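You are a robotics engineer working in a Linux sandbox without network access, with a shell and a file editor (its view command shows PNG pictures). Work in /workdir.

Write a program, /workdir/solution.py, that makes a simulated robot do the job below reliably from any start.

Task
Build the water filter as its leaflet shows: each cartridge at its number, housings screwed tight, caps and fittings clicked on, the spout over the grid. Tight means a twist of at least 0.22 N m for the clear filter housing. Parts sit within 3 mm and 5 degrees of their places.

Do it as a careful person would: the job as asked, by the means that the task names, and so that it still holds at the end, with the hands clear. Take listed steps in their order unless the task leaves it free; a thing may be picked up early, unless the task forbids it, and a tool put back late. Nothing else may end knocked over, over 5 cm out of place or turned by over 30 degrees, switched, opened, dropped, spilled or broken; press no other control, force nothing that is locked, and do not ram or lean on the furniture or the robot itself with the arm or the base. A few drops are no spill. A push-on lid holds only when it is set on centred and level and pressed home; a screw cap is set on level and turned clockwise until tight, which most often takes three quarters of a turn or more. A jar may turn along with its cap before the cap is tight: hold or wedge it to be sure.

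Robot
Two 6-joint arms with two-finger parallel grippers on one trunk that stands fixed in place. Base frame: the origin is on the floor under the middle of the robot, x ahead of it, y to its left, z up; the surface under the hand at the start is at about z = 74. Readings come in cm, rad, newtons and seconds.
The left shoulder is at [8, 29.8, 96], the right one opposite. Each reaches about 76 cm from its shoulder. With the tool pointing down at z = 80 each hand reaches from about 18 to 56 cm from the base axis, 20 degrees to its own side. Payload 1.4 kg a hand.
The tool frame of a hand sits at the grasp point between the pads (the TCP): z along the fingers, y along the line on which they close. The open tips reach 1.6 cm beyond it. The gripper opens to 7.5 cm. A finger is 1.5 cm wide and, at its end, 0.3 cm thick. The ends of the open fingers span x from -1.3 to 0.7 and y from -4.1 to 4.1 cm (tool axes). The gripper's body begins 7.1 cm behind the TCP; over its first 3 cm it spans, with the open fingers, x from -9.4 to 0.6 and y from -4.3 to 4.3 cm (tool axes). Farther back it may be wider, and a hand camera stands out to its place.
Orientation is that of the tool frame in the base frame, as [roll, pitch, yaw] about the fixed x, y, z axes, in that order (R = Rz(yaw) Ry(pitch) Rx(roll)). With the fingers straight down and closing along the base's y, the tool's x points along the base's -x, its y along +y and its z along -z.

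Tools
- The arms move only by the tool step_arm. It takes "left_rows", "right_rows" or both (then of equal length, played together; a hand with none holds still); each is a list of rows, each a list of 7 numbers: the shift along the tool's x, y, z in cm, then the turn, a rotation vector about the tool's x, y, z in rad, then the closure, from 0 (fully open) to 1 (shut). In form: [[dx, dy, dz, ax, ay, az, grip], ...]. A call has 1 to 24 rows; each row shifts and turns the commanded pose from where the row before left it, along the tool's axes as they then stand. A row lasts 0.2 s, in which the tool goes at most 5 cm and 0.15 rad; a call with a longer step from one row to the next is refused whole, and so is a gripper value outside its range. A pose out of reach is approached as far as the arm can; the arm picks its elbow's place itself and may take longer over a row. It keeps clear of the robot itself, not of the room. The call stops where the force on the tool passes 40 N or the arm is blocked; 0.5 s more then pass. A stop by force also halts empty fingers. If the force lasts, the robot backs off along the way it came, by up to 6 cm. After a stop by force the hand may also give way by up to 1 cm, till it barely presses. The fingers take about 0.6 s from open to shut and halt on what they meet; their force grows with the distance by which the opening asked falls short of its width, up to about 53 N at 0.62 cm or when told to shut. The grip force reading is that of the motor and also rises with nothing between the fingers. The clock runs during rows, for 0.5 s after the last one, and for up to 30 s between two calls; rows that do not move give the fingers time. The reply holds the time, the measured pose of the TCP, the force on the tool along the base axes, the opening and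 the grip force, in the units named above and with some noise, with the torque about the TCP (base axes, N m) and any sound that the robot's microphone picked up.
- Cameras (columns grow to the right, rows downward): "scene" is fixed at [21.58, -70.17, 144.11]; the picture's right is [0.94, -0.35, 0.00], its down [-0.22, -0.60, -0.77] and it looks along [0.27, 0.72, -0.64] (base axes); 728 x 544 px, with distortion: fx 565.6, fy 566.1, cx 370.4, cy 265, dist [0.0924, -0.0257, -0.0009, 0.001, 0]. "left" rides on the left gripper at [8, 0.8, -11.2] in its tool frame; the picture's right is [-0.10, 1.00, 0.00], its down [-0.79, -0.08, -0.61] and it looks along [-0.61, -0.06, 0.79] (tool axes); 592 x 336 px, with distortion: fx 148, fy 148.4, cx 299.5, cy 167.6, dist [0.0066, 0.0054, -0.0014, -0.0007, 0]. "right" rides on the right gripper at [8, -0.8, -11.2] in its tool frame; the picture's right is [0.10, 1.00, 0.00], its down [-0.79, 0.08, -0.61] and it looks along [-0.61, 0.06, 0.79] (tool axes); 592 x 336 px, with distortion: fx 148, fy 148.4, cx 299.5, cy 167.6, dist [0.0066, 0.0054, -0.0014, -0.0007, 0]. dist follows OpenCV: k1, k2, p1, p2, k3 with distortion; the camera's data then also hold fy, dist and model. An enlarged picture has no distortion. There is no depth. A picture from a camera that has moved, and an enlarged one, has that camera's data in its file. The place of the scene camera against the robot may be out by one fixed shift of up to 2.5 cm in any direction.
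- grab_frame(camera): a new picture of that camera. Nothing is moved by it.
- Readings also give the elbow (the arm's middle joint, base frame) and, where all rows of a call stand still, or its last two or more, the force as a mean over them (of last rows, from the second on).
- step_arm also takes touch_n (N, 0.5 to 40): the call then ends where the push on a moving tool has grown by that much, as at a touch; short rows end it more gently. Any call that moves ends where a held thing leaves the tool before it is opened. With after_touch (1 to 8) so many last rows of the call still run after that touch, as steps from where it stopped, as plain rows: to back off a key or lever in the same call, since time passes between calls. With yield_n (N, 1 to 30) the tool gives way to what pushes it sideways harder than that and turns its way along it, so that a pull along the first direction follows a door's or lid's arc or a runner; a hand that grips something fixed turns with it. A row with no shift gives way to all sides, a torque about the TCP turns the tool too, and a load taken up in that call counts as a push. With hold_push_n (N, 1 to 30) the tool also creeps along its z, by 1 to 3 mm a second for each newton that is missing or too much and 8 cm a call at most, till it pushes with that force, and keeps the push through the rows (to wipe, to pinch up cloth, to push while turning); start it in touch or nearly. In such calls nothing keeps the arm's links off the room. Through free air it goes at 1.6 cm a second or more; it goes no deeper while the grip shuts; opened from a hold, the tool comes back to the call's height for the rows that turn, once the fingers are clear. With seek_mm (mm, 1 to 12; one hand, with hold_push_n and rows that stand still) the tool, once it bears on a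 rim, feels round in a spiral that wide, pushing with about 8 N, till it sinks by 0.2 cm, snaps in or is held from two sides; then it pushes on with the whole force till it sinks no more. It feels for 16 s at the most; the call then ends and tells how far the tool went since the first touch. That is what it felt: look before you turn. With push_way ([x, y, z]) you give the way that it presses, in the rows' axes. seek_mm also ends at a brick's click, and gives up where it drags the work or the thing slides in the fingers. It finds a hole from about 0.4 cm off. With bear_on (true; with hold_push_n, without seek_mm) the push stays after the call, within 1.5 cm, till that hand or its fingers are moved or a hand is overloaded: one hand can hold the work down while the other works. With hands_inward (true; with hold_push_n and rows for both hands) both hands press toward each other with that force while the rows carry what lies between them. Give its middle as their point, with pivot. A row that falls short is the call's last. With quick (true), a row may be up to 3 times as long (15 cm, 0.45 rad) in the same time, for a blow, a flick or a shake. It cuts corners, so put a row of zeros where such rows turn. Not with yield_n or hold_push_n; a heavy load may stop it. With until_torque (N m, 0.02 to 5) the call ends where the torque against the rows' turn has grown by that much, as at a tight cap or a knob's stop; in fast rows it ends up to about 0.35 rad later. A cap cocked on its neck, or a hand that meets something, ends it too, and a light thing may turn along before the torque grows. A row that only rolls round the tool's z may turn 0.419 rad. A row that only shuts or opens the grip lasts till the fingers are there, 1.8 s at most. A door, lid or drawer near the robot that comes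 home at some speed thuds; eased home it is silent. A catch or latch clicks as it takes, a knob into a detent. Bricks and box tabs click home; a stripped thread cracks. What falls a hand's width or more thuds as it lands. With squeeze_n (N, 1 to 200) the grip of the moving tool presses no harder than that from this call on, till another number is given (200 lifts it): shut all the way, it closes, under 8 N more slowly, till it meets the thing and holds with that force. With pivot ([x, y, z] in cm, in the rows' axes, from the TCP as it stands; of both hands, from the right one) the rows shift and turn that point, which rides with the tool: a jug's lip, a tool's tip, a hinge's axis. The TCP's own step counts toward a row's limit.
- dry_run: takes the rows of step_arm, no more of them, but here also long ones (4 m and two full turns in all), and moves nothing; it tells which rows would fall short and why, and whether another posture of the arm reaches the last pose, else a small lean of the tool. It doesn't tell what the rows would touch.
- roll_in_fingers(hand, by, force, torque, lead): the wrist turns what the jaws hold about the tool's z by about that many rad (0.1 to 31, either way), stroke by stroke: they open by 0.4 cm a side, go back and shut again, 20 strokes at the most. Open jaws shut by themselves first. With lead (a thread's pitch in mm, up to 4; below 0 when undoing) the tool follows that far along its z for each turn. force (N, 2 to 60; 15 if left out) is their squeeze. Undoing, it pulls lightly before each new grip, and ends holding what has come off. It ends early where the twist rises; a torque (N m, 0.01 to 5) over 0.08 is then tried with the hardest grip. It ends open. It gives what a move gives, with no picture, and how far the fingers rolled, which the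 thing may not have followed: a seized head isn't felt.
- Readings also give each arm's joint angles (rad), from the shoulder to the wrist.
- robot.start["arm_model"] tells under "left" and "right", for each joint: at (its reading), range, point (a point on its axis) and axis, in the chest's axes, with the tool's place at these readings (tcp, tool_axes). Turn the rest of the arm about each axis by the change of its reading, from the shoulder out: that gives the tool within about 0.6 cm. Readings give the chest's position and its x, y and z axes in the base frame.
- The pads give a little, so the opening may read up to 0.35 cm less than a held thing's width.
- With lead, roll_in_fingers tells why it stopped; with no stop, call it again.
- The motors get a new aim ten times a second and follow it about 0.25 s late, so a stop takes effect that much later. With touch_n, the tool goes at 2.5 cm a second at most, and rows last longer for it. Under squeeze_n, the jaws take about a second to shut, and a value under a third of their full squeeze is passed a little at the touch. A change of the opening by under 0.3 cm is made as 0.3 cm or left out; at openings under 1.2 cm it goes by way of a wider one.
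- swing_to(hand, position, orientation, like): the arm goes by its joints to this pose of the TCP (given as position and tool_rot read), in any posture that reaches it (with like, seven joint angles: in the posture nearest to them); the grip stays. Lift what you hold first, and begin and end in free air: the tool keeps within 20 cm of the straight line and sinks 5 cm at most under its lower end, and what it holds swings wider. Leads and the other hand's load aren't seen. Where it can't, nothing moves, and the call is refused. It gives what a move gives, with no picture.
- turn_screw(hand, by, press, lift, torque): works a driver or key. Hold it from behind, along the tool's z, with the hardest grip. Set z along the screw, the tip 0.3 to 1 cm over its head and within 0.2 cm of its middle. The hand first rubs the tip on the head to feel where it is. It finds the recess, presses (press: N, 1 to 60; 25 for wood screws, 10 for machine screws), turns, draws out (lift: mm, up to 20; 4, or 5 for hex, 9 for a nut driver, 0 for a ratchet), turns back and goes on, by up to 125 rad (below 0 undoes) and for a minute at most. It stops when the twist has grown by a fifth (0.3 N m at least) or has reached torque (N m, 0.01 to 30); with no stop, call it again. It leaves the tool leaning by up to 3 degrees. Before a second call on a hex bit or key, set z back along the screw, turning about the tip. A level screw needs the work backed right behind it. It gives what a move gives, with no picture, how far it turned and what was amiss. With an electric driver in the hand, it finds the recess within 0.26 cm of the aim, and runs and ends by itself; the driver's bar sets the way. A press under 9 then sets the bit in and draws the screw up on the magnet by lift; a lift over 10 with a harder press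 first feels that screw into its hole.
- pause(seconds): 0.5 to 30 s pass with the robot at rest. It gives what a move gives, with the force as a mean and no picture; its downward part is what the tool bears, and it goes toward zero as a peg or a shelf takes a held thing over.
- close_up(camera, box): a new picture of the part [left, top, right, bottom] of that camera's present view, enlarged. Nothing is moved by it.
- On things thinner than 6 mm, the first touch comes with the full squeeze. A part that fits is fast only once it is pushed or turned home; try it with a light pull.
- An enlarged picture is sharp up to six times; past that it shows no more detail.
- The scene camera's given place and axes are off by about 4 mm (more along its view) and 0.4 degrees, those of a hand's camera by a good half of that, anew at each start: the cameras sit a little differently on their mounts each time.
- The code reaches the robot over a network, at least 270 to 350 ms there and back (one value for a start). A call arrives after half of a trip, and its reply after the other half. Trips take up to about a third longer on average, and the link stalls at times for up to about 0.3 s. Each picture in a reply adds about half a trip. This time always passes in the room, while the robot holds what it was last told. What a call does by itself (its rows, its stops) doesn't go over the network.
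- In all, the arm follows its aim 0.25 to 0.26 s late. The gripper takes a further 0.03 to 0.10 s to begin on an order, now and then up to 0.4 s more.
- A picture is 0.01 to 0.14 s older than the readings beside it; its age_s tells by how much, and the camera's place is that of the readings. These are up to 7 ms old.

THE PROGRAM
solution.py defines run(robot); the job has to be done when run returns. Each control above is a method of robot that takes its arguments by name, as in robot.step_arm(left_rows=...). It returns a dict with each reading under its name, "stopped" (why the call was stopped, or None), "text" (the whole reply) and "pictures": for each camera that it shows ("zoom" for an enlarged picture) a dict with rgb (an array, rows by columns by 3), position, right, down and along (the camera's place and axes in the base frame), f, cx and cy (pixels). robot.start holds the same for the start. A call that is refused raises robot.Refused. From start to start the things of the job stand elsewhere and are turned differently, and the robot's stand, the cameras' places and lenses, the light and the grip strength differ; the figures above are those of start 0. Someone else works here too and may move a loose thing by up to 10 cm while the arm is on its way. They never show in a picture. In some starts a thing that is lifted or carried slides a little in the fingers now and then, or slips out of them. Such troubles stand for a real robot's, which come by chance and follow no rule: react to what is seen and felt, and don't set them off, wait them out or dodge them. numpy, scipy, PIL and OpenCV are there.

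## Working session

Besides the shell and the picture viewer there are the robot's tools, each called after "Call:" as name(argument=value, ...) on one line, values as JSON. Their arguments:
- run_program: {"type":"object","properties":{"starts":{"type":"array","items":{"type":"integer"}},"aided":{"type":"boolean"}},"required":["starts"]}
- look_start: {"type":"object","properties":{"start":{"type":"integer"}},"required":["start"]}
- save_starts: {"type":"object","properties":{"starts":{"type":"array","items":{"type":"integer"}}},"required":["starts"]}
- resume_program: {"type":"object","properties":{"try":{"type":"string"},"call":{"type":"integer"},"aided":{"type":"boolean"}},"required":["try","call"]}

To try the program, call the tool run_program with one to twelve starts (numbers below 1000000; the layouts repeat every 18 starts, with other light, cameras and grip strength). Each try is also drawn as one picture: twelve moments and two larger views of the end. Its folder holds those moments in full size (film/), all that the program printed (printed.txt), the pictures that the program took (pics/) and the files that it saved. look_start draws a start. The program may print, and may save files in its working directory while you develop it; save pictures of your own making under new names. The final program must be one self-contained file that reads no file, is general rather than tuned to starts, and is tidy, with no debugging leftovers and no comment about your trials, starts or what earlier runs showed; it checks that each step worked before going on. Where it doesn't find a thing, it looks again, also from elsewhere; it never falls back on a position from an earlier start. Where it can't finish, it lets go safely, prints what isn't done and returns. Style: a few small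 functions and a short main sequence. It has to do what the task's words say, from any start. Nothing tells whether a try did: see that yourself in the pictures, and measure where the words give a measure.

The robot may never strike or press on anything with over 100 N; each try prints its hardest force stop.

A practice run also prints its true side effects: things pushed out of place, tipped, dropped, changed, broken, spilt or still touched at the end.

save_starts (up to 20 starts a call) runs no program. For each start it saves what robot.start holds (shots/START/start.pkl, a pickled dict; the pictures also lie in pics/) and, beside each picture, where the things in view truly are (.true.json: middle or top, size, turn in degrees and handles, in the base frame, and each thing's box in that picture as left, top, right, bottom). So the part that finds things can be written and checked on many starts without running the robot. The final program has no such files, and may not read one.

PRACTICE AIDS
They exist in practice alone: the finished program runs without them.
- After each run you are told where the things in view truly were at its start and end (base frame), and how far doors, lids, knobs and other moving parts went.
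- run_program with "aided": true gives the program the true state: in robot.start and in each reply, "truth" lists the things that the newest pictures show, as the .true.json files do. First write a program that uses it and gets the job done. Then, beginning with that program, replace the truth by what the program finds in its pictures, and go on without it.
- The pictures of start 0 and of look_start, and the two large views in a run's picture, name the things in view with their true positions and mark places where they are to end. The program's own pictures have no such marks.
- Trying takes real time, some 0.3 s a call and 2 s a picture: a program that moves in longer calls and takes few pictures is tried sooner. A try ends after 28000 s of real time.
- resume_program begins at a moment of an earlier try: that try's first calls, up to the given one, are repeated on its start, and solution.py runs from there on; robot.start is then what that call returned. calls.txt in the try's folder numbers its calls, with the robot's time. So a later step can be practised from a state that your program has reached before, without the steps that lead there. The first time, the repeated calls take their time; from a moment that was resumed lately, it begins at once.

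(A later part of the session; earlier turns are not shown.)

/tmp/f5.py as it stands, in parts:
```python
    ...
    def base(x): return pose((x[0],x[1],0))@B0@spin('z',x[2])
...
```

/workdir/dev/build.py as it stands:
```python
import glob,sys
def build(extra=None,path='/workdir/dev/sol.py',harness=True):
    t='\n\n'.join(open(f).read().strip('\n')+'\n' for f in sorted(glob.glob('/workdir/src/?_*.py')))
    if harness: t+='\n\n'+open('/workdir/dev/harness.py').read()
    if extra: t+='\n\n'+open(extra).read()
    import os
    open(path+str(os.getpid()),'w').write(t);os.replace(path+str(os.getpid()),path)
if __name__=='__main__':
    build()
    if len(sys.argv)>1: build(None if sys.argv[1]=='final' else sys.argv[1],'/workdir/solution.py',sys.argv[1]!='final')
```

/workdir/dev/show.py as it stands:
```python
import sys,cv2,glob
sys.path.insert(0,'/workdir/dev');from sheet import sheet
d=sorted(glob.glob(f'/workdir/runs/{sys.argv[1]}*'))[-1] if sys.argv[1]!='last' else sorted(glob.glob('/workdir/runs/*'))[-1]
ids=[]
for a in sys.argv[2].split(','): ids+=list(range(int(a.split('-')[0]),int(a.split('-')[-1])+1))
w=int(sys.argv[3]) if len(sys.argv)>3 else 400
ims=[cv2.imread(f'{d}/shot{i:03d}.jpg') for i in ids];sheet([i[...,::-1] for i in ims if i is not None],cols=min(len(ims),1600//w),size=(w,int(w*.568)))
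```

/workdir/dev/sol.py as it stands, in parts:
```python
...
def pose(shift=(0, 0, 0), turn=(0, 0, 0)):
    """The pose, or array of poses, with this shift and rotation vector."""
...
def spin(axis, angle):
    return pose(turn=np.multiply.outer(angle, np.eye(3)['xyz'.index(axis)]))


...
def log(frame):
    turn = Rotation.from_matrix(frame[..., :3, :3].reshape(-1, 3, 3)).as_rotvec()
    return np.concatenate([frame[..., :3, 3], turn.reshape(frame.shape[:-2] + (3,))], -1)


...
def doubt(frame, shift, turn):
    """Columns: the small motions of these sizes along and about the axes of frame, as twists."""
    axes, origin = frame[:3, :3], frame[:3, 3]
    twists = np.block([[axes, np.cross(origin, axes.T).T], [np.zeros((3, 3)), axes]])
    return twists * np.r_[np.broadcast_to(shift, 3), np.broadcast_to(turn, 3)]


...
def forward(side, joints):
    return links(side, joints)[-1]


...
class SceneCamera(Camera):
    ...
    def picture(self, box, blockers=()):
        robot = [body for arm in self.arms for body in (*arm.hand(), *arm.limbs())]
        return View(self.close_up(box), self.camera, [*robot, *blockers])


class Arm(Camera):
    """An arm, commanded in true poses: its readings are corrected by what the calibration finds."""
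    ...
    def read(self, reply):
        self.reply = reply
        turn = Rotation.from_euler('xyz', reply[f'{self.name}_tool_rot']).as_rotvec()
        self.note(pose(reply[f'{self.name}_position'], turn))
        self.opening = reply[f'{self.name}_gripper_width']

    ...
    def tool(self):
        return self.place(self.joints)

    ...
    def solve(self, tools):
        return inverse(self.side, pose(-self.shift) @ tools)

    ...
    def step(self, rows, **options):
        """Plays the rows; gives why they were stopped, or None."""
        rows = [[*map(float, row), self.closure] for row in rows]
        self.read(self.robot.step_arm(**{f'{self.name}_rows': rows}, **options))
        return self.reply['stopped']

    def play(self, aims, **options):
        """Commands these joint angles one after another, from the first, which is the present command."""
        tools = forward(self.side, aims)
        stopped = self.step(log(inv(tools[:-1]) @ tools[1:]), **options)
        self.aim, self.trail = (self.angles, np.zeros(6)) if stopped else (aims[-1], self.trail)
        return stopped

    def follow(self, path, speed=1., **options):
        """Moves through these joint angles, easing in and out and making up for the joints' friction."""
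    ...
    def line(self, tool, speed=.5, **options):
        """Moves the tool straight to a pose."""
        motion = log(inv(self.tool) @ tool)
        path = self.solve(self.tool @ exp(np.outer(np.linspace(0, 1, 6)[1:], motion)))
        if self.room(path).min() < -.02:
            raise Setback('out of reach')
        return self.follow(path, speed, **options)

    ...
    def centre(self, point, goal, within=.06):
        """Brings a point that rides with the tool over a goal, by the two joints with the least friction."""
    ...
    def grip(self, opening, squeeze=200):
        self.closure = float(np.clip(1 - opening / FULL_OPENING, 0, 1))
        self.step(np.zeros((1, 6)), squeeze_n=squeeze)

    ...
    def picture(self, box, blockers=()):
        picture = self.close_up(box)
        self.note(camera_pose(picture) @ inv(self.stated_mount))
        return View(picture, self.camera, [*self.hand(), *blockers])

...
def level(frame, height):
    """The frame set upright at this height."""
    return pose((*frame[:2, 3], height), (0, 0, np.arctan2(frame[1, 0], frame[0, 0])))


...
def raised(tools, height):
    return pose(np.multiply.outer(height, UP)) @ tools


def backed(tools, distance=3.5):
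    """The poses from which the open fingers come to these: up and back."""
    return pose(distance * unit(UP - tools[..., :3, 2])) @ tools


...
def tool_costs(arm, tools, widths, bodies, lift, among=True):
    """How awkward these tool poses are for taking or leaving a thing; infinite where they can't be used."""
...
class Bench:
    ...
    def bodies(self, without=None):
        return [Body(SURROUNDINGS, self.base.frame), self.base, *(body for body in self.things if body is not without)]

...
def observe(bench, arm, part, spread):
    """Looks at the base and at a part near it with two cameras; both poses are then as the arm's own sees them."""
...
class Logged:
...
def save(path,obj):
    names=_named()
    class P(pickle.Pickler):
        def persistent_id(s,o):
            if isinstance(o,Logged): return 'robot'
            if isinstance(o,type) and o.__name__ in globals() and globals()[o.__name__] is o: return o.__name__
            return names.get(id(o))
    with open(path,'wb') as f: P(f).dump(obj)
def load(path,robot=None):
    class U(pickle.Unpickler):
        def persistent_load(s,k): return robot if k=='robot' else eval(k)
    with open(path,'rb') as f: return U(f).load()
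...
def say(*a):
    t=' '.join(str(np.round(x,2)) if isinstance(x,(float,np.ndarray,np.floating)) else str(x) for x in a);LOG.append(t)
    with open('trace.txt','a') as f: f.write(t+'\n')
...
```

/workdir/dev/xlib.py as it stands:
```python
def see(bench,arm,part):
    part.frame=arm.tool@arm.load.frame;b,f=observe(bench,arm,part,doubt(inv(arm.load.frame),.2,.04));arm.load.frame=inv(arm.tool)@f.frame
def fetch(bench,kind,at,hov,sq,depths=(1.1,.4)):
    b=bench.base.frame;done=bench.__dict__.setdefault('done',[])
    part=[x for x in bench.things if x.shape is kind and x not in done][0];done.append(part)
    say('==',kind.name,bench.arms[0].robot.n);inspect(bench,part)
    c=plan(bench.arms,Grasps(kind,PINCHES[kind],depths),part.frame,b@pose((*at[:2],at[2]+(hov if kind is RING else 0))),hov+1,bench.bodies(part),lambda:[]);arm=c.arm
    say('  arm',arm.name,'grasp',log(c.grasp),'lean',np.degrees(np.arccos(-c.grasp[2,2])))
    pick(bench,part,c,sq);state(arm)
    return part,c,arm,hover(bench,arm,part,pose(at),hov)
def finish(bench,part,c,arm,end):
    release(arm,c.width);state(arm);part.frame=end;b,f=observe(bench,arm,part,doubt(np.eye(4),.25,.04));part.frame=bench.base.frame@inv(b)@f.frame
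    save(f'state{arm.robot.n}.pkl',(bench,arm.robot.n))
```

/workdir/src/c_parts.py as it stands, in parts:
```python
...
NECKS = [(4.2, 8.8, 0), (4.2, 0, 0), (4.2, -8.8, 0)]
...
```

```bash
cd /workdir/runs/022_start17; grep -v -E '^  (scene|base|hover|at|foot)' trace.txt | cut -c1-170;  grep -v '| *$' calls.log | cut -c1-250| head; tail -5 printed.txt
```

```text
  part #2 cap sup 0.85 n 38 d [-3.6 -0.8  1.1] mm tilt 1.1
   c 451 t 769.9 F [2.0, 0.3, -2.8] Tz 0.02 w 2.9 17.1 |
pulled [ -1. -16. -13.   3.  -9.  -3.] [([46.3, -8.5, 83.8], 1), ([46.4, -8.5, 89.0], 1)] False
   c 455 t 775.5 F [0.3, 0.3, -0.7] Tz 0.01 w 5.0 0.0 |
left [ -1. -17.  -7.   3. -14.  -2.] [([46.2, -8.5, 82.5], 0), ([46.3, -8.4, 87.7], 0)] False
== cap 455
  inspect #3 cap sup 0.90 n 42 ov 0.71 d [ 1.5 -1.7 -0.5] mm tilt 0.9
  arm right grasp [ 0.13  0.    1.89 -0.   -3.02 -0.  ] lean 7.0
  gripped 2.86 3 [-0.12 -0.01  0.01  0.   -0.01 -0.  ]
   c 469 t 816.4 F [0.5, 0.8, -1.1] Tz 0.06 w 2.86 59.6 |
  part #8 cap sup 0.79 n 48 d [ 0.1 -1.1 -2.4] mm tilt 0.6
   c 476 t 830.9 off [ 1.1 -2.2 31.6] [0.9 0.7] F [2.5, 0.7, 1.0] Tz 0.01 w 2.86 58.8 |
  part #12 cap sup 0.50 n 31 d [-0.6 -2.  -2.4] mm tilt 0.1
   c 481 t 836.7 off [ 2.3 -2.  10.9] [0.4 0.5] F [-1.8, -0.5, 0.4] Tz -0.04 w 2.86 58.4 |
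  part #16 cap sup 0.50 n 35 d [-0.6 -0.9 -0.8] mm tilt 1.5
   c 486 t 842.0 off [-0.4 -1.9  7.4] [-1.7  1.6] F [3.7, 0.2, -0.4] Tz 0.06 w 2.86 58.9 |
  part #20 cap sup 0.56 n 36 d [ 0.9 -1.2 -2. ] mm tilt 1.4
   c 490 t 846.4 off [ 1.2 -0.1 11.6] [-2.1  0.7] F [-3.7, -0.6, -1.3] Tz -0.03 w 2.86 59.1 |
   c 492 t 852.0 F [-1.0, 0.3, 1.2] Tz -0.02 w 2.86 58.9 |
down [  0.   5.   4. -24. -15. -10.] [([47.0, -17.2, 82.5], 0), ([46.9, -16.6, 88.4], 1)] False
  part #24 cap sup 0.71 n 18 d [0.  1.8 1.8] mm tilt 1.1
   c 495 t 852.0 F [-1.0, 0.3, 1.2] Tz -0.02 w 2.86 58.9 |
seen [ -0.   7.   2. -21. -16. -10.] [([47.0, -17.2, 82.5], 0), ([46.9, -16.6, 88.4], 1)] False
   c 497 t 856.3 F [3.2, -1.5, 10.3] Tz -0.06 w 2.86 59.6 |
5 [  1.  12.   0. -13.  12.  -8.] [([47.0, -17.2, 82.5], 0), ([46.9, -16.6, 88.4], 1)] False
   c 499 t 858.6 F [-2.4, -0.5, 8.8] Tz -0.05 w 2.86 59.1 |
10 [  0.  18.   0. -10.  33.  -8.] [([47.0, -17.2, 82.5], 0), ([46.9, -16.5, 88.4], 1)] False
   c 501 t 860.6 F [0.7, -0.4, 16.1] Tz -0.05 w 2.86 59.0 |
15 [ 2. 22.  2. -6. 56. -7.] [([47.0, -17.2, 82.5], 0), ([46.9, -16.5, 88.4], 1)] False
   c 503 t 862.6 F [1.1, 1.2, 17.4] Tz -0.01 w 2.86 59.1 |
20 [ 0. 29. -2.  1. 78. -7.] [([47.0, -17.2, 82.5], 0), ([46.9, -16.5, 88.3], 5)] False
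   c 505 t 864.6 F [-0.3, 1.4, 16.5] Tz -0.04 w 2.83 58.0 |
25 [ -1.  33. -10.  14.  95.  -7.] [([47.0, -17.2, 82.5], 0), ([46.9, -16.4, 88.1], 23)] False
   c 507 t 866.8 F [-1.1, 1.0, 18.9] Tz -0.03 w 2.83 56.9 |
30 [ -2.  31.   4.   6. 112.  -6.] [([47.0, -17.2, 82.5], 0), ([46.9, -16.4, 88.1], 24)] False
   c 508 t 869.7 F [-0.7, 0.4, -0.8] Tz -0.05 w 2.83 57.0 |
eased [  0.   4. -10.  -3. -10.  -8.] [([47.0, -17.2, 82.5], 0), ([46.9, -16.4, 88.1], 23)] False
  part #28 cap sup 0.94 n 13 d [ 0.9 -1.4 -0.1] mm tilt 1.4
   c 513 t 874.2 F [0.8, 0.1, -1.0] Tz 0.0 w 2.83 57.1 |
pulled [ -0.  -3.  -3.  -8. -10.  -7.] [([47.0, -17.2, 82.5], 0), ([46.7, -16.4, 89.8], 23)] False
   c 516 t 880.0 F [-0.5, -0.1, -1.2] Tz -0.01 w 4.22 0.1 |
  part #32 cap sup 0.60 n 47 d [-0.2  8.1  7. ] mm tilt 1.1
```

```bash
cd /workdir/dev; python show.py 022 6-9,14-21 400; grep -E '^  (scene|base|foot)' ../runs/022_start17/trace.txt | cut -c1-170 | sed -n 4,15p
```

```text
  base #6  sup 0.76 n 137 d [-3.  -2.2 -3.2] mm tilt 0.7
  scene #7  sup 0.64 n 148 d [-1.9 -0.5  0. ] mm tilt 0.0
  foot: one [ 4.26 -8.98 13.04] [0.02 0.01] two [ 4.26 -9.06 12.76] [ 0. -0.] truth ([47.2, -17.1, 91.1], 2, -98.0)
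  base #10  sup 0.63 n 329 d [-4.2 -2.5 -5.5] mm tilt 2.0
  scene #11  sup 0.59 n 208 d [-2.  -0.5  0. ] mm tilt 0.0
  foot: one [ 4.51 -8.75 11.22] [ 0.02 -0.  ] two [ 4.42 -9.03 10.68] [ 0.02 -0.01] truth ([47.1, -17.0, 89.2], 1, -96.0)
  base #14  sup 0.63 n 321 d [-4.  -1.5 -4.3] mm tilt 2.2
  scene #15  sup 0.54 n 213 d [-1.9 -0.5 -0. ] mm tilt 0.1
  foot: one [ 4.28 -8.62 10.93] [0.01 0.01] two [ 4.16 -8.99 10.33] [-0.02  0.01] truth ([46.8, -16.9, 89.0], 2, -96.0)
  base #18  sup 0.63 n 323 d [-4.3 -2.7 -5. ] mm tilt 1.9
  scene #19  sup 0.59 n 215 d [-2.  -0.5 -0. ] mm tilt 0.1
  foot: one [ 4.38 -8.35 11.53] [ 0. -0.] two [ 4.33 -8.83 10.76] [-0.03  0.  ] truth ([46.9, -16.6, 89.5], 1, -96.0)
```

View /workdir/pics/a.png

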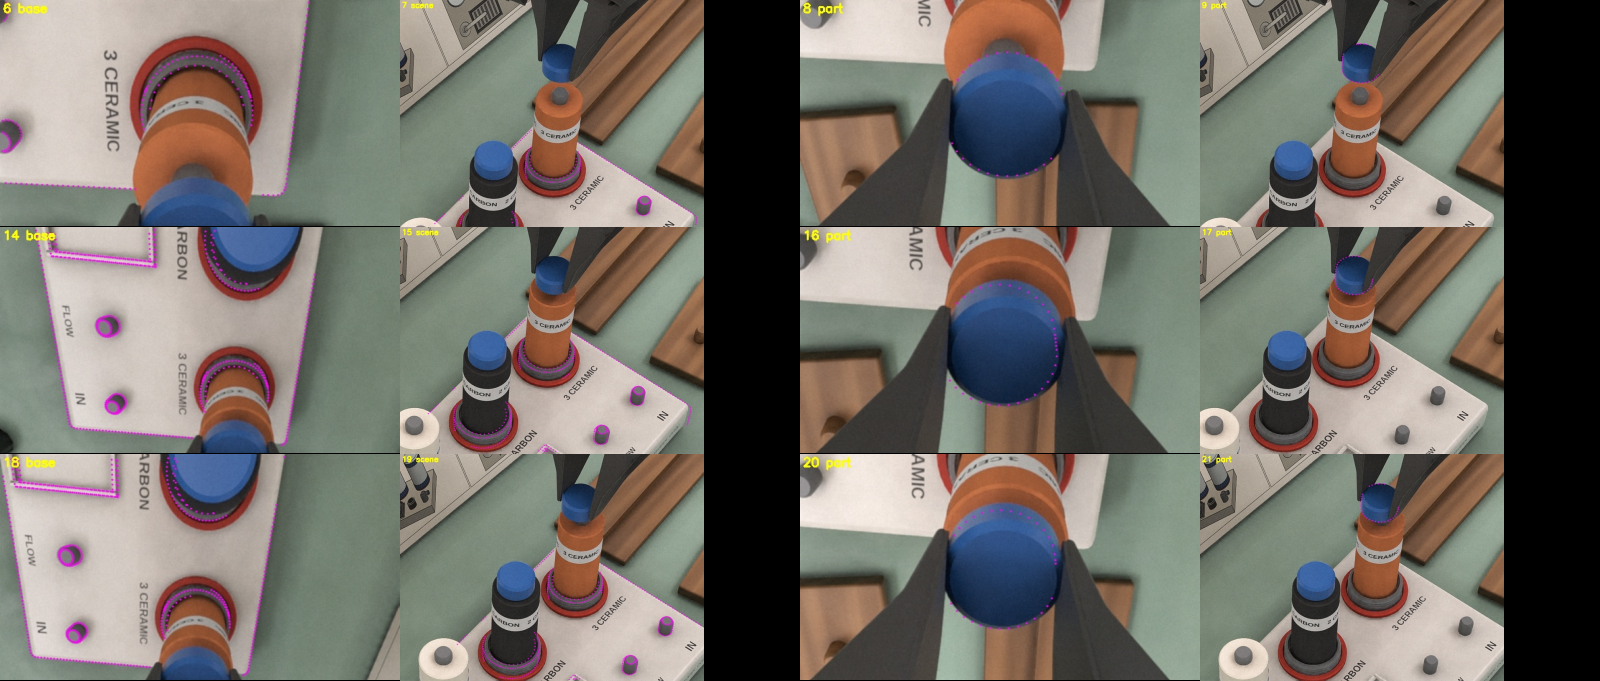

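```bash
cd /workdir
cd dev; cat xlib.py > x9.py; cat >> x9.py <<'E'
def run(robot):
    robot=Logged(robot);bench,robot.n,part,c,arm,end=load('/workdir/runs/020_start17/state518.pkl',robot);D=[]
    def rec(tag=''):
        arm.picture([280,160,330,188]);bench.scene.picture([300,200,400,275]);r=arm.reply;n=arm.name;F,M=np.array(r[n+'_ft_force']),np.array(r[n+'_ft_torque'])
        H=arm.tool@arm.load.frame;lever=(arm.tool[:3,3]-end[:3,3])/100;d=log(inv(end)@H)
        t=[(x['centre'],x['tilt'],x['yaw']) for x in robot.truth if norm(x['centre'][:2]-end[:2,3])<3 and 'housing' in x['name']]
        say(tag,'c',robot.n,(d[:3]*10).round(1),np.degrees(d[3:]).round(0),'F',F,'Tz',M[2]+np.cross(lever,F)[2],*t,r['stopped'] or '')
    arm.centre(arm.load.frame[:3,3],end[:3,3]);rec('start')
    for h in(7,3):
        arm.line(raised(end,h)@inv(arm.load.frame),.4,touch_n=12);rec(h)
    part.frame=arm.tool@arm.load.frame;b,f=observe(bench,arm,part,doubt(inv(arm.load.frame),.2,.02));end=b@inv(bench.base.frame)@level(bench.base.frame@pose(NECKS[0]),77.3)@spin('z',log(inv(bench.base.frame)@f.frame)[5]);end=level(end,end[2,3]);arm.load.frame=inv(arm.tool)@f.frame
    arm.line(raised(end,2)@inv(arm.load.frame),.3);arm.centre(arm.load.frame[:3,3],end[:3,3]);rec('2')
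    for h in(1.4,.8,.2):
        s=arm.line(raised(end,h)@inv(arm.load.frame),.3);rec(h)
        if arm.reply['left_ft_force'][2]>9: break
    save(f'state{robot.n}.pkl',(bench,robot.n,part,c,arm,end))
    G=inv(arm.load.frame);H=arm.tool@arm.load.frame;end=level(end,H[2,3]);A=np.radians(np.arange(-180,180,5))
    ok=np.isfinite(tool_costs(arm,end@spin('z',A)@G,5.76,bench.bodies(part),0));lo=hi=36
    while lo>0 and ok[lo-1]: lo-=1
    while hi<71 and ok[hi+1]: hi+=1
    say('range',np.degrees(A[[lo,hi]]));lo+=1;hi-=1;now=36
    for stroke in range(6):
        down=-arm.tool[2,:3];arm.step(np.zeros((3,6)),hold_push_n=6,push_way=down.tolist());arm.aim=arm.angles;rec('pushed')
        while now>lo:
            k=min(4,now-lo);now-=k;turn=pose(end[:3,3])@spin('z',-np.radians(5))@pose(-end[:3,3]);row=log(inv(arm.tool)@turn@arm.tool)
            s=arm.step([row]*k,hold_push_n=6,push_way=down.tolist(),until_torque=.35);arm.aim=arm.angles;rec(f's{stroke}')
            if s: break
        save(f'state{robot.n}.pkl',(bench,robot.n,part,c,arm,end))
        if s: break
        z=(arm.tool@arm.load.frame)[2,3];end=level(end,z);arm.grip(7.5);arm.follow(arm.solve(end@spin('z',A[now:hi+1])@G),.8);now=hi;rec('back');arm.grip(0,25);rec('gripped')
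E
python build.py x9.py
```

```text
(no output)
```

Call:
resume_program(try="020_start17", call=518, aided=true)

```text
start 17: the program ran to its end; ended at 1154 s after 212 calls; force stops 1, the hardest at 41 N; side effects: filter housing is still touched; picture: runs/023_start17/film.png
truly, at the start (base frame, cm): red seal ring middle [51.3, -27.7, 76.0], turned -84.0 degrees; white filter cartridge middle [30.6, 12.8, 79.1], turned 62.0 degrees; red seal ring middle [52.3, -36.0, 76.0], turned -84.0 degrees; black filter cartridge middle [47.6, 29.2, 79.1], turned -127.0 degrees; red seal ring middle [53.2, -44.4, 76.0], turned -84.0 degrees; orange filter cartridge middle [45.0, 11.4, 79.1], turned -93.0 degrees; grey drip dish middle [24.6, -13.5, 74.8], turned -80.0 degrees; steel drip grid middle [35.1, -46.0, 75.1], turned -180.0 degrees; blue end cap middle [23.0, -2.9, 74.7], turned 43.0 degrees; clear filter housing middle [53.2, 10.8, 79.8], turned -97.0 degrees; blue end cap middle [21.1, 10.8, 74.7], turned 50.0 degrees; clear filter housing middle [62.7, 18.9, 79.8], turned -98.0 degrees; blue end cap middle [25.9, 25.3, 74.7], turned 37.0 degrees; clear filter housing middle [44.0, 18.8, 79.8], turned -67.0 degrees; curved spout middle [34.1, -38.9, 75.8], turned -113.0 degrees; black flow knob middle [26.6, -26.0, 75.2], turned 154.0 degrees
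truly, at the end (base frame, cm): red seal ring middle [46.9, -17.2, 77.6], turned 16.0 degrees; white filter cartridge middle [45.7, 0.3, 82.5], turned 55.0 degrees; red seal ring middle [46.3, -8.5, 77.6], turned -86.0 degrees; black filter cartridge middle [46.3, -8.4, 82.5], turned -176.0 degrees; red seal ring middle [45.7, 0.4, 77.6], turned 91.0 degrees; orange filter cartridge middle [47.0, -17.2, 82.5], turned -132.0 degrees; grey drip dish middle [24.6, -13.5, 74.8], turned -80.0 degrees; steel drip grid middle [35.1, -46.0, 75.1], turned -180.0 degrees; blue end cap middle [60.7, 9.0, 74.7], turned -130.0 degrees; clear filter housing middle [45.7, 0.4, 83.9], turned -133.0 degrees; clear filter housing middle [62.7, 18.9, 79.8], turned -98.0 degrees; blue end cap middle [46.3, -8.4, 87.7], turned -8.0 degrees; clear filter housing middle [44.0, 18.8, 79.8], turned -67.0 degrees; curved spout middle [34.1, -38.9, 75.8], turned -113.0 degrees; black flow knob middle [26.6, -26.0, 75.2], turned 154.0 degrees; grey inlet elbow middle [24.2, -34.1, 75.0], turned 176.0 degrees
```

```bash
cd /workdir/runs/023_start17; grep -v -E '^  (scene|base|hover|at|foot)' trace.txt | cut -c1-230;  grep -v '| *$' calls.log | cut -c1-350| head -5; tail -5 printed.txt
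```

```text
start c 524 [ -1.6  -3.2 123.6] [ 0. -0. -1.] F [ 3.3 -1.7  1.1] Tz -0.02 ([46.5, -0.2, 95.5], 1, -107.0) 
7 c 527 [ 1.4 -0.3 95. ] [ 0. -1. -1.] F [-3.5  2.1 -2.9] Tz 0.01 ([46.6, -0.1, 92.7], 1, -107.0) stopped in row 5 (left hand): the force on the tool changed by as much as was asked; the commanded pose now lies on the row's line, 
3 c 530 [ 2.9 -0.4 94.5] [ 0. -1. -1.] F [-3.3  2.8 -2.3] Tz 0.01 ([46.7, -0.2, 92.7], 2, -107.0) stopped in row 3 (left hand): the force on the tool changed by as much as was asked; the commanded pose now lies on the row's line, 
  part #2 housing sup 0.52 n 256 d [-2.6  1.3  1.9] mm tilt 1.5
2 c 544 [23.2 -2.  19.2] [-1. -8.  1.] F [-5.9  3.  21.7] Tz 0.01 ([46.4, -0.1, 85.2], 12, -106.0) 
1.4 c 547 [17.3 -0.9 17.6] [ 0. -3. -1.] F [-4.7  3.1 20.5] Tz -0.03 ([46.6, -0.3, 85.3], 14, -108.0) 
range [-80.  65.]
pushed c 550 [13.8 -0.7  2.8] [ 0. -2. -1.] F [-2.5  1.8  6.9] Tz 0.01 ([46.5, -0.2, 85.3], 14, -108.0) 
s0 c 553 [12.  -5.3  3.1] [ -1.  -2. -20.] F [-2.6  0.7  3.9] Tz 0.13 ([46.4, -0.2, 85.3], 13, -127.0) 
s0 c 556 [ 10.2 -10.5   2.8] [ -1.  -2. -41.] F [-1.8  0.9  9.2] Tz 0.15 ([46.2, -0.3, 85.3], 13, -148.0) 
s0 c 559 [  5.3 -15.9   3.2] [ -2.  -2. -62.] F [-1.9  0.5  8.6] Tz 0.08 ([45.9, -0.4, 85.3], 12, -169.0) 
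s0 c 562 [  2.7 -19.5   3.1] [ -3.  -3. -77.] F [-1.4  0.7  7.7] Tz 0.09 ([45.9, -0.5, 85.2], 12, 176.0) 
back c 567 [2.8 0.5 0.3] [-0. -0. 60.] F [-3.6  3.5 -1.5] Tz -0.03 ([45.6, 0.4, 84.5], 0, 177.0) 
gripped c 570 [0.2 2.2 0.3] [ 0. -0. 61.] F [ 3.2 -4.3  5.7] Tz 0.01 ([45.6, 0.4, 84.5], 0, 177.0) 
pushed c 573 [ 0.4  3.4 -0.2] [ 0. -1. 61.] F [ 3.4 -4.8  7.3] Tz 0.02 ([45.6, 0.4, 84.5], 0, 177.0) 
s1 c 576 [ 3.1  4.2 -0.6] [ 0. -1. 42.] F [ 0.6 -3.4  6.1] Tz 0.06 ([45.6, 0.4, 84.4], 0, 159.0) 
s1 c 579 [ 5.1  2.2 -1. ] [ 0. -2. 22.] F [-0.2 -2.1  6.9] Tz 0.06 ([45.6, 0.4, 84.4], 0, 138.0) 
s1 c 582 [ 5.6 -0.6 -1.4] [-0. -2.  2.] F [-1.2 -1.5  8.1] Tz 0.07 ([45.6, 0.4, 84.4], 0, 118.0) 
s1 c 585 [ 5.6 -3.5 -1.7] [ -1.  -2. -18.] F [-6.1  1.4  3.3] Tz 0.07 ([45.6, 0.4, 84.4], 0, 98.0) 
s1 c 588 [ 4.7 -6.7 -2.6] [ -1.  -2. -38.] F [-6.8  1.9  7.5] Tz 0.07 ([45.7, 0.4, 84.4], 0, 78.0) 
s1 c 591 [  1.9 -10.5  -3. ] [ -2.  -2. -58.] F [-6.6  1.   8.6] Tz 0.05 ([45.6, 0.4, 84.4], 0, 59.0) 
s1 c 594 [ -0.4 -11.7  -3.1] [ -3.  -2. -73.] F [-5.2  2.   7.9] Tz 0.03 ([45.6, 0.4, 84.3], 0, 44.0) 
back c 599 [1.3 1.2 3. ] [-0. -0. 61.] F [-2.6  2.8 -1. ] Tz -0.02 ([45.6, 0.4, 84.3], 0, 44.0) 
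gripped c 602 [0.4 2.5 3.1] [ 0. -1. 61.] F [ 3.4 -4.   5.9] Tz 0.08 ([45.6, 0.4, 84.3], 0, 44.0) 
pushed c 605 [1.  4.1 2.6] [ 0. -1. 61.] F [ 2.9 -3.6  7.6] Tz 0.04 ([45.6, 0.4, 84.3], 0, 44.0) 
s2 c 608 [3.4 4.1 2.1] [ 0. -1. 42.] F [ 0.4 -1.5  7.3] Tz 0.08 ([45.7, 0.4, 84.3], 0, 25.0) 
s2 c 611 [5.2 1.9 1.5] [-0. -2. 22.] F [-2.6  1.5  5.8] Tz 0.09 ([45.7, 0.4, 84.3], 0, 5.0) 
s2 c 614 [ 6.3 -0.7  1.1] [-0. -2.  2.] F [-1.6 -2.2  6.7] Tz 0.08 ([45.7, 0.4, 84.3], 0, -16.0) 
s2 c 617 [ 5.7 -3.6  0.9] [ -1.  -2. -18.] F [-3.7 -0.8  3.6] Tz 0.07 ([45.7, 0.4, 84.3], 0, -35.0) 
s2 c 620 [ 4.6 -7.2 -0.1] [ -2.  -2. -38.] F [-7.8  1.7  8.4] Tz 0.05 ([45.7, 0.4, 84.3], 0, -55.0) 
s2 c 623 [  2.1 -10.2  -0.3] [ -3.  -2. -57.] F [-4.4  1.2  7.4] Tz 0.04 ([45.7, 0.4, 84.2], 0, -75.0) 
s2 c 626 [ -0.  -11.9  -0.2] [ -3.  -2. -72.] F [-5.   0.9  7.4] Tz 0.05 ([45.7, 0.4, 84.2], 0, -90.0) 
back c 631 [ 1.7 -0.4  3.5] [-1. -0. 61.] F [-4.4  4.4 -1.2] Tz -0.04 ([45.7, 0.4, 84.2], 0, -90.0) 
gripped c 634 [-0.5  0.3  3.3] [-0. -0. 61.] F [ 3.9 -3.7  6.3] Tz -0.01 ([45.7, 0.4, 84.2], 0, -90.0) 
pushed c 637 [-0.3  1.4  3.1] [ 0. -0. 61.] F [ 2.7 -3.1  7.5] Tz 0.06 ([45.7, 0.4, 84.2], 0, -90.0) 
s3 c 640 [1.8 3.4 2.8] [ 0. -1. 43.] F [-0.2 -3.1  5.6] Tz 0.05 ([45.7, 0.4, 84.2], 0, -109.0) 
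s3 c 643 [3.3 1.8 2.3] [ 0. -1. 22.] F [-0.3 -1.4  5.3] Tz 0.07 ([45.7, 0.4, 84.2], 0, -129.0) 
s3 c 646 [ 4.5 -0.   1.8] [-0. -2.  2.] F [ 0.4 -2.5  6.4] Tz 0.07 ([45.7, 0.4, 84.2], 0, -149.0) 
s3 c 649 [ 4.9 -2.4  1.3] [ -1.  -2. -18.] F [-5.6  0.9  4.3] Tz 0.07 ([45.7, 0.4, 84.2], 0, -169.0) 
s3 c 652 [ 4.2 -6.   0.4] [ -1.  -2. -38.] F [-7.6  2.4  8.1] Tz 0.08 ([45.7, 0.4, 84.1], 0, 171.0) 
s3 c 655 [ 1.9 -8.8  0.4] [ -2.  -2. -58.] F [-4.8  3.5  7.1] Tz 0.09 ([45.7, 0.4, 84.1], 0, 151.0) 
s3 c 658 [ -0.2 -10.1   0. ] [ -3.  -2. -73.] F [-5.2  2.4  7.4] Tz -0.01 ([45.7, 0.4, 84.1], 0, 136.0) 
back c 663 [ 0.4 -0.5  3. ] [-0. -0. 61.] F [-4.   3.5 -0.3] Tz -0.02 ([45.7, 0.4, 84.1], 0, 136.0) 
gripped c 666 [-0.2  1.2  3. ] [ 0. -0. 61.] F [-1.7  1.   0.8] Tz 0.05 ([45.7, 0.4, 84.1], 0, 136.0) 
pushed c 669 [-0.1  3.3  2.3] [ 0. -1. 61.] F [ 1.7 -2.9 10.1] Tz 0.05 ([45.7, 0.4, 84.1], 0, 136.0) 
s4 c 672 [2.5 3.7 2.5] [ 0. -1. 42.] F [ 1.  -2.3  5.8] Tz 0.04 ([45.7, 0.4, 84.1], 0, 117.0) 
s4 c 675 [3.4 1.9 2.2] [-0. -1. 22.] F [-0.2 -2.1  5.9] Tz 0.08 ([45.7, 0.4, 84.1], 0, 97.0) 
s4 c 678 [ 5.1 -0.2  1.5] [-0. -2.  2.] F [-0.1 -3.1  7.5] Tz 0.09 ([45.7, 0.4, 84.1], 0, 77.0) 
s4 c 681 [ 5.  -3.1  1.1] [ -1.  -2. -18.] F [-1.9 -0.8  7. ] Tz 0.03 ([45.7, 0.4, 84.0], 0, 56.0) 
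s4 c 684 [ 4.1 -6.1  0.2] [ -1.  -2. -38.] F [-8.   2.5  8.1] Tz 0.07 ([45.7, 0.4, 84.0], 0, 36.0) 
s4 c 687 [ 2.  -9.5  0.2] [ -3.  -2. -58.] F [-5.9  1.7  8.3] Tz 0.05 ([45.7, 0.4, 84.0], 0, 17.0) 
s4 c 690 [ -0.3 -10.7  -0.1] [ -3.  -2. -73.] F [-4.8  2.2  7.2] Tz 0.03 ([45.7, 0.4, 84.0], 0, 1.0) 
back c 695 [0.7 0.7 1.5] [-0. -0. 61.] F [-3.1  4.6 -0.7] Tz -0.03 ([45.7, 0.4, 84.0], 0, 1.0) 
gripped c 698 [-0.   1.7  1.1] [-0. -0. 61.] F [ 3.8 -3.6  3.6] Tz 0.03 ([45.7, 0.4, 84.0], 0, 1.0) 
pushed c 701 [0.5 3.1 0.2] [-0. -1. 61.] F [ 3.  -2.6  7.9] Tz 0.07 ([45.7, 0.4, 84.0], 0, 1.0) 
s5 c 704 [3.2 4.  0.2] [ 0. -2. 43.] F [-0.5 -2.4  6.2] Tz 0.06 ([45.7, 0.4, 84.0], 0, -17.0) 
s5 c 707 [4.5 2.1 0. ] [-0. -2. 22.] F [ 2.3 -1.9  5.7] Tz 0.07 ([45.7, 0.4, 84.0], 0, -38.0) 
s5 c 710 [ 5.3 -0.4 -0.9] [-0. -2.  2.] F [ 0.4 -1.8  7.8] Tz 0.09 ([45.7, 0.4, 84.0], 0, -58.0) 
s5 c 713 [ 6.  -3.4 -1.1] [ -1.  -2. -18.] F [-3.3 -0.4  2.8] Tz 0.04 ([45.7, 0.4, 83.9], 0, -78.0) 
s5 c 716 [ 4.7 -6.4 -2.1] [ -2.  -2. -38.] F [-8.3  1.8  8.5] Tz 0.11 ([45.7, 0.4, 83.9], 0, -98.0) 
s5 c 719 [ 2.  -9.6 -2.3] [ -3.  -2. -58.] F [-6.1  1.9  6.7] Tz 0.06 ([45.7, 0.4, 83.9], 0, -118.0) 
s5 c 722 [ -0.  -10.9  -2.8] [ -3.  -2. -73.] F [-5.8  1.   8.7] Tz 0.08 ([45.7, 0.4, 83.9], 0, -133.0) 
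back c 727 [0.9 0.4 1.9] [-0. -0. 60.] F [-5.1  4.2 -0.3] Tz -0.05 ([45.7, 0.4, 83.9], 0, -133.0) 
gripped c 730 [-0.   1.4  1. ] [-0. -0. 61.] F [ 3.6 -4.8  3.9] Tz 0.04 ([45.7, 0.4, 83.9], 0, -133.0) 
525 909.0 step_arm left rows 6 {'touch_n': 12} p [46.57, 0.72, 96.88] F [-3.5, 2.1, -2.9] w 5.65 stopped in row 5 (left hand): the force on the tool changed by as much as was asked; the commanded pose now lies on the row's line, as far along as the tool got | stopped in row 5 (left hand): the force on the tool changed by as much as was asked; the c
528 911.8 step_arm left rows 7 {'touch_n': 12} p [46.75, 0.65, 96.89] F [-3.3, 2.8, -2.3] w 5.65 stopped in row 3 (left hand): the force on the tool changed by as much as was asked; the commanded pose now lies on the row's line, as far along as the tool got | stopped in row 3 (left hand): the force on the tool changed by as much as was asked; the c
541 926.9 step_arm left rows 1 {} p [47.06, 0.46, 88.7] F [-3.9, 2.7, 14.3] w 5.65 stopped in row 1 (left hand): the force on the tool passed its limit at 41 N (the readings are from after the stop); the commanded pose is now the measured one | stops so far: 1, the hardest at 41 N stopped in row 1 (left hand): the force on the tool passed its limit
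542 928.0 step_arm left rows 1 {} p [47.02, 0.51, 88.52] F [-5.9, 3.0, 21.7] w 5.65 None | stops so far: 1, the hardest at 41 N
545 931.4 step_arm left rows 7 {} p [47.13, 0.4, 88.51] F [-4.7, 3.1, 20.5] w 5.65 None | stops so far: 1, the hardest at 41 N
```

```bash
cd /workdir/dev; cat xlib.py > x9.py; cat >> x9.py <<'E'
def run(robot):
    robot=Logged(robot);bench,robot.n,part,c,arm,end=load('/workdir/runs/023_start17/state722.pkl',robot);D=[]
    def rec(tag=''):
        bench.scene.picture([300,200,400,275]);r=arm.reply;n=arm.name;F,M=np.array(r[n+'_ft_force']),np.array(r[n+'_ft_torque'])
        H=arm.tool@arm.load.frame;lever=(arm.tool[:3,3]-end[:3,3])/100;d=log(inv(end)@H)
        t=[(x['centre'],x['tilt'],x['yaw']) for x in robot.truth if (norm(x['centre'][:2]-end[:2,3])<3 and 'housing' in x['name']) or 'orange' in x['name']]
        say(tag,robot.n,(d[:3]*10).round(1),np.degrees(d[3:]).round(0),'F',F,'Tz',M[2]+np.cross(lever,F)[2],*t,(r['stopped'] or '')[:90],[w for w in('crack','click') if w in r['text']])
    G=inv(arm.load.frame);A=np.radians(np.arange(-180,180,5));lo,hi=21,48;now=21;extra=0;tq=.35
    end[2,3]=(arm.tool@arm.load.frame)[2,3]
    for stroke in range(7):
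        arm.grip(7.5);arm.follow(arm.solve(end@spin('z',A[now:hi+1])@G),.8);now=hi;arm.grip(0,25);rec('gripped')
        for k in ((27,) if stroke<2 else (9,9,9)):
            s=arm.follow(arm.solve(end@spin('z',A[now-k:now][::-1])@G),.6,until_torque=tq);now-=k;rec(f's{stroke} {tq}')
            if s: break
        if s:
            extra+=1;tq+=.2;now=int(np.argmin(abs(A-log(inv(end)@arm.tool@arm.load.frame)[5])))
            if extra>2: break
    arm.grip(7.5);rec('open');arm.load=None;arm.line(backed(arm.tool,5));save(f'state{robot.n}.pkl',(bench,robot.n))
E
python build.py x9.py
```

```text
(no output)
```

Call:
resume_program(try="023_start17", call=722, aided=true)

```text
start 17: the program ran to its end; ended at 1236 s after 36 calls; force stops 1, the hardest at 41 N; side effects: none; picture: runs/024_start17/film.png
truly, at the start (base frame, cm): red seal ring middle [51.3, -27.7, 76.0], turned -84.0 degrees; white filter cartridge middle [30.6, 12.8, 79.1], turned 62.0 degrees; red seal ring middle [52.3, -36.0, 76.0], turned -84.0 degrees; black filter cartridge middle [47.6, 29.2, 79.1], turned -127.0 degrees; red seal ring middle [53.2, -44.4, 76.0], turned -84.0 degrees; orange filter cartridge middle [45.0, 11.4, 79.1], turned -93.0 degrees; grey drip dish middle [24.6, -13.5, 74.8], turned -80.0 degrees; steel drip grid middle [35.1, -46.0, 75.1], turned -180.0 degrees; blue end cap middle [23.0, -2.9, 74.7], turned 43.0 degrees; clear filter housing middle [53.2, 10.8, 79.8], turned -97.0 degrees; blue end cap middle [21.1, 10.8, 74.7], turned 50.0 degrees; clear filter housing middle [62.7, 18.9, 79.8], turned -98.0 degrees; blue end cap middle [25.9, 25.3, 74.7], turned 37.0 degrees; clear filter housing middle [44.0, 18.8, 79.8],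 turned -67.0 degrees; curved spout middle [34.1, -38.9, 75.8], turned -113.0 degrees; black flow knob middle [26.6, -26.0, 75.2], turned 154.0 degrees
truly, at the end (base frame, cm): red seal ring middle [46.9, -17.1, 77.6], turned 16.0 degrees; white filter cartridge middle [45.6, 0.4, 82.5], turned 55.0 degrees; red seal ring middle [46.3, -8.4, 77.6], turned -86.0 degrees; black filter cartridge middle [46.3, -8.4, 82.5], turned -176.0 degrees; red seal ring middle [45.7, 0.4, 77.6], turned 91.0 degrees; orange filter cartridge middle [47.0, -17.2, 82.5], turned -132.0 degrees; grey drip dish middle [24.6, -13.5, 74.8], turned -80.0 degrees; steel drip grid middle [35.1, -46.0, 75.1], turned -180.0 degrees; blue end cap middle [60.7, 9.0, 74.7], turned -130.0 degrees; clear filter housing middle [45.7, 0.4, 83.7], turned -14.0 degrees; clear filter housing middle [62.7, 18.9, 79.8], turned -98.0 degrees; blue end cap middle [46.3, -8.4, 87.7], turned -8.0 degrees; clear filter housing middle [44.0, 18.8, 79.8], turned -67.0 degrees; curved spout middle [34.1, -38.9, 75.8], turned -113.0 degrees; black flow knob middle [26.6, -26.0, 75.2], turned 154.0 degrees; grey inlet elbow middle [24.2, -34.1, 75.0], turned 176.0 degrees
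```

```bash
cd /workdir/runs/024_start17; cat trace.txt | cut -c1-260; tail -5 printed.txt
```

```text
gripped 727 [-0.3  1.5  1.5] [-0. -1. 61.] F [ 4.7 -4.3  5.4] Tz 0.03 ([47.0, -17.2, 82.5], 0, -132.0) ([45.7, 0.4, 83.9], 0, -133.0)  []
s0 0.35 732 [-0.3 -6.4  0.1] [ -1.  -1. -75.] F [-5.1 -1.6  0.5] Tz 0.07 ([47.0, -17.2, 82.5], 0, -132.0) ([45.7, 0.4, 83.8], 0, 90.0)  []
gripped 737 [-1.2 -0.6  0.9] [ 0. -0. 60.] F [-4.2  3.3  0.4] Tz -0.07 ([47.0, -17.2, 82.5], 0, -132.0) ([45.7, 0.4, 83.8], 0, 90.0)  []
s1 0.35 742 [-0.7 -4.8  0.3] [ -1.   0. -45.] F [ 3.7 -1.9  3.5] Tz -0.1 ([47.0, -17.2, 82.5], 0, -132.0) ([45.7, 0.4, 83.7], 0, -14.0) stopped in row 4 (left hand): the torque grew by the amount asked; the commanded pose is n []
gripped 747 [-1.6 -0.2 -0.6] [-0.  0. 60.] F [-3.3  3.6 -1. ] Tz -0.09 ([47.0, -17.2, 82.5], 0, -132.0) ([45.7, 0.4, 83.7], 0, -14.0)  []
s2 0.55 749 [36.5  8.2 12.8] [ 0. -7. 17.] F [ 0.5 -1.1  1.7] Tz -0.0 ([47.0, -17.2, 82.5], 0, -132.0) ([45.7, 0.4, 83.7], 0, -14.0) stopped in row 17 (left hand): the held thing left the tool; the commanded pose is now the []
gripped 753 [-1.7 -0.  -0.5] [ 0.  0. 60.] F [2.  0.  0.7] Tz -0.04 ([47.0, -17.2, 82.5], 0, -132.0) ([45.7, 0.4, 83.7], 0, -14.0)  []
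s3 0.75 755 [37.6  7.1 11.8] [ 0. -7. 16.] F [ 3.2 -1.8  1.1] Tz 0.0 ([47.0, -17.2, 82.5], 0, -132.0) ([45.7, 0.4, 83.7], 0, -15.0) stopped in row 18 (left hand): the held thing left the tool; the commanded pose is now the []
open 757 [33.2  7.   9.5] [ 0. -6. 16.] F [-0.4  0.4  0.1] Tz 0.02 ([47.0, -17.2, 82.5], 0, -132.0) ([45.7, 0.4, 83.7], 0, -14.0)  []
```

```bash
cd /workdir
cd dev; cat xlib.py > x9.py; cat >> x9.py <<'E'
def run(robot):
    robot=Logged(robot);bench,robot.n,part,c,arm,end=load('/workdir/runs/023_start17/state722.pkl',robot);robot.n=742
    def rec(tag=''):
        bench.scene.picture([300,200,400,275]);r=arm.reply;n=arm.name;F,M=np.array(r[n+'_ft_force']),np.array(r[n+'_ft_torque'])
        H=arm.tool@arm.load.frame;lever=(arm.tool[:3,3]-end[:3,3])/100;d=log(inv(end)@H)
        t=[(x['centre'],x['yaw']) for x in robot.truth if (norm(x['centre'][:2]-end[:2,3])<3 and 'housing' in x['name']) or 'orange' in x['name']]
        say(tag,(d[:3]*10).round(1),np.degrees(d[5]).round(1),'F',F,'Tz',M[2]+np.cross(lever,F)[2],*t,(r['stopped'] or '')[:60],[w for w in('crack','click') if w in r['text']])
    G=inv(arm.load.frame);end[2,3]=(arm.tool@arm.load.frame)[2,3]-.15
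    arm.read(robot.start);arm.aim=arm.angles
    for sq in(25,40,200):
        arm.grip(7.5);a=np.radians(0);arm.line(end@spin('z',a+.3)@G);arm.line(end@spin('z',a)@G);arm.grip(0,sq);rec(f'gripped {sq}')
        q=arm.aim;q0=arm.joints;H=arm.tool@arm.load.frame
        for k in(2,4,6,9,12,16):
            s=arm.play(np.linspace(arm.aim,q+arm.solve(H@spin('z',-np.radians(k))@G)-q0,4));arm.step(np.zeros((2,6)));rec(k)
            if s: break
        arm.aim=np.clip(arm.aim,arm.angles-.02,arm.angles+.02)
        arm.grip(7.5);arm.step([log(inv(forward(1,q+arm.solve(H@spin('z',-np.radians(k))@G)-q0))@forward(1,arm.angles))/3]*3);arm.aim=arm.angles
E
python build.py x9.py
```

```text
(no output)
```

Call:
resume_program(try="024_start17", call=742, aided=true)

```text
start 17: the program ran to its end; ended at 1301 s after 76 calls; force stops 0; side effects: none; picture: runs/025_start17/film.png
truly, at the start (base frame, cm): red seal ring middle [51.3, -27.7, 76.0], turned -84.0 degrees; white filter cartridge middle [30.6, 12.8, 79.1], turned 62.0 degrees; red seal ring middle [52.3, -36.0, 76.0], turned -84.0 degrees; black filter cartridge middle [47.6, 29.2, 79.1], turned -127.0 degrees; red seal ring middle [53.2, -44.4, 76.0], turned -84.0 degrees; orange filter cartridge middle [45.0, 11.4, 79.1], turned -93.0 degrees; grey drip dish middle [24.6, -13.5, 74.8], turned -80.0 degrees; steel drip grid middle [35.1, -46.0, 75.1], turned -180.0 degrees; blue end cap middle [23.0, -2.9, 74.7], turned 43.0 degrees; clear filter housing middle [53.2, 10.8, 79.8], turned -97.0 degrees; blue end cap middle [21.1, 10.8, 74.7], turned 50.0 degrees; clear filter housing middle [62.7, 18.9, 79.8], turned -98.0 degrees; blue end cap middle [25.9, 25.3, 74.7], turned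 37.0 degrees; clear filter housing middle [44.0, 18.8, 79.8], turned -67.0 degrees; curved spout middle [34.1, -38.9, 75.8], turned -113.0 degrees; black flow knob middle [26.6, -26.0, 75.2], turned 154.0 degrees
truly, at the end (base frame, cm): red seal ring middle [44.7, -16.8, 77.6], turned 8.0 degrees; white filter cartridge middle [45.9, 0.7, 82.5], turned 47.0 degrees; red seal ring middle [45.3, -8.1, 77.6], turned -94.0 degrees; black filter cartridge middle [45.3, -8.1, 82.5], turned 176.0 degrees; red seal ring middle [46.0, 0.7, 77.6], turned 79.0 degrees; orange filter cartridge middle [44.8, -16.9, 82.5], turned -140.0 degrees; grey drip dish middle [24.6, -13.5, 74.8], turned -80.0 degrees; steel drip grid middle [35.1, -46.0, 75.1], turned -180.0 degrees; blue end cap middle [60.7, 9.0, 74.7], turned -130.0 degrees; clear filter housing middle [45.9, 0.7, 83.7], turned -29.0 degrees; blue end cap middle [21.1, 10.8, 74.7], turned 50.0 degrees; clear filter housing middle [62.7, 18.9, 79.8], turned -98.0 degrees; blue end cap middle [45.3, -8.1, 87.7], turned -16.0 degrees; clear filter housing middle [44.0, 18.8, 79.8], turned -67.0 degrees; curved spout middle [34.1, -38.9, 75.8], turned -113.0 degrees; black flow knob middle [26.6, -26.0, 75.2], turned 154.0 degrees
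```

```bash
cd /workdir/runs/025_start17; cat trace.txt | cut -c1-200; tail -5 printed.txt
```

```text
gripped 25 [-3.2 -1.6 -2.7] -0.1 F [-4.5  1.1 -1.3] Tz 0.11 ([47.0, -17.2, 82.5], -132.0) ([45.7, 0.4, 83.7], -14.0)  []
2 [-2.8 -1.6 -2.6] -0.3 F [ 2.5 -5.1  0.3] Tz 0.44 ([47.0, -17.2, 82.5], -132.0) ([45.7, 0.4, 83.7], -14.0)  []
4 [-3.4 -2.6 -2.5] -1.3 F [-4.6 -0.2 -0.4] Tz 0.6 ([47.0, -17.2, 82.5], -132.0) ([45.7, 0.4, 83.7], -15.0)  []
6 [-3.5 -2.9 -2.6] -2.6 F [ 2.3 -5.2  0.9] Tz 0.69 ([47.0, -17.2, 82.5], -132.0) ([45.7, 0.4, 83.7], -15.0)  []
9 [-4.9 -3.  -2.6] -5.0 F [ 1.  -4.7  0.1] Tz 0.86 ([47.0, -17.2, 82.5], -132.0) ([45.7, 0.4, 83.7], -16.0)  []
12 [-6.6 -2.8 -2.5] -8.4 F [-4.8  1.1  0. ] Tz 0.63 ([47.0, -17.2, 82.5], -132.0) ([45.7, 0.4, 83.7], -16.0)  []
16 [-9.2 -1.3 -2.7] -13.3 F [-0.6 -3.5  1.7] Tz 0.62 ([47.0, -17.2, 82.5], -132.0) ([45.7, 0.4, 83.7], -17.0)  []
gripped 40 [-1.5 -1.  -3.1] -0.1 F [-3.2  0.1  0.5] Tz 0.22 ([47.0, -17.2, 82.5], -132.0) ([45.7, 0.4, 83.7], -17.0)  []
2 [-1.7 -1.3 -3.1] -0.4 F [-2.7 -2.2 -0.5] Tz 0.54 ([47.0, -17.2, 82.5], -132.0) ([45.7, 0.4, 83.7], -17.0)  []
4 [-1.5 -1.2 -3.1] -0.9 F [ 0.1 -6.6 -0.2] Tz 0.83 ([46.9, -17.2, 82.5], -132.0) ([45.7, 0.4, 83.7], -17.0)  []
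6 [-1.7 -1.5 -2.9] -2.0 F [ 1.8 -5.8 -0.1] Tz 0.95 ([46.8, -17.2, 82.5], -133.0) ([45.7, 0.4, 83.7], -18.0)  []
9 [-2.1 -1.4 -2.9] -4.3 F [-2.1 -4.8  0.7] Tz 1.05 ([46.5, -17.1, 82.5], -134.0) ([45.7, 0.4, 83.7], -20.0)  []
12 [-2.3 -1.6 -2.9] -6.5 F [-2.2 -3.   0.1] Tz 1.1 ([46.2, -17.1, 82.5], -135.0) ([45.7, 0.5, 83.7], -21.0)  []
16 [-2.5 -1.  -2.9] -9.9 F [-3.6 -1.   0.2] Tz 1.2 ([45.7, -17.0, 82.5], -137.0) ([45.8, 0.6, 83.7], -24.0)  []
gripped 200 [-2.1  1.6 -3.3] -0.3 F [ 2.4 -4.1  0.1] Tz 0.08 ([45.7, -17.0, 82.5], -137.0) ([45.8, 0.6, 83.7], -24.0)  []
2 [-2.1  1.4 -3.3] -0.6 F [ 1.4 -4.8  0.4] Tz 0.43 ([45.7, -17.0, 82.5], -137.0) ([45.8, 0.6, 83.7], -24.0)  []
4 [-1.5  0.9 -3.4] -1.2 F [-5.3 -0.5 -0.9] Tz 0.7 ([45.7, -17.0, 82.5], -137.0) ([45.8, 0.6, 83.7], -24.0)  []
6 [-0.8 -0.3 -3.5] -3.4 F [ 2.4 -4.2  0.8] Tz 0.65 ([45.7, -17.0, 82.5], -137.0) ([45.8, 0.6, 83.7], -24.0)  []
9 [ 0.5 -0.1 -3.2] -5.4 F [-0.9 -2.2 -0.4] Tz 0.83 ([45.7, -17.0, 82.5], -137.0) ([45.8, 0.6, 83.7], -24.0)  []
12 [ 0.3  0.1 -3. ] -7.4 F [ 5.3 -5.7 -0.7] Tz 0.94 ([45.4, -17.0, 82.5], -138.0) ([45.8, 0.6, 83.7], -26.0)  []
16 [ 0.8  0.9 -3.3] -10.4 F [ 0.6 -4.  -0.7] Tz 1.15 ([44.8, -16.9, 82.5], -140.0) ([45.9, 0.7, 83.7], -29.0)  []
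```

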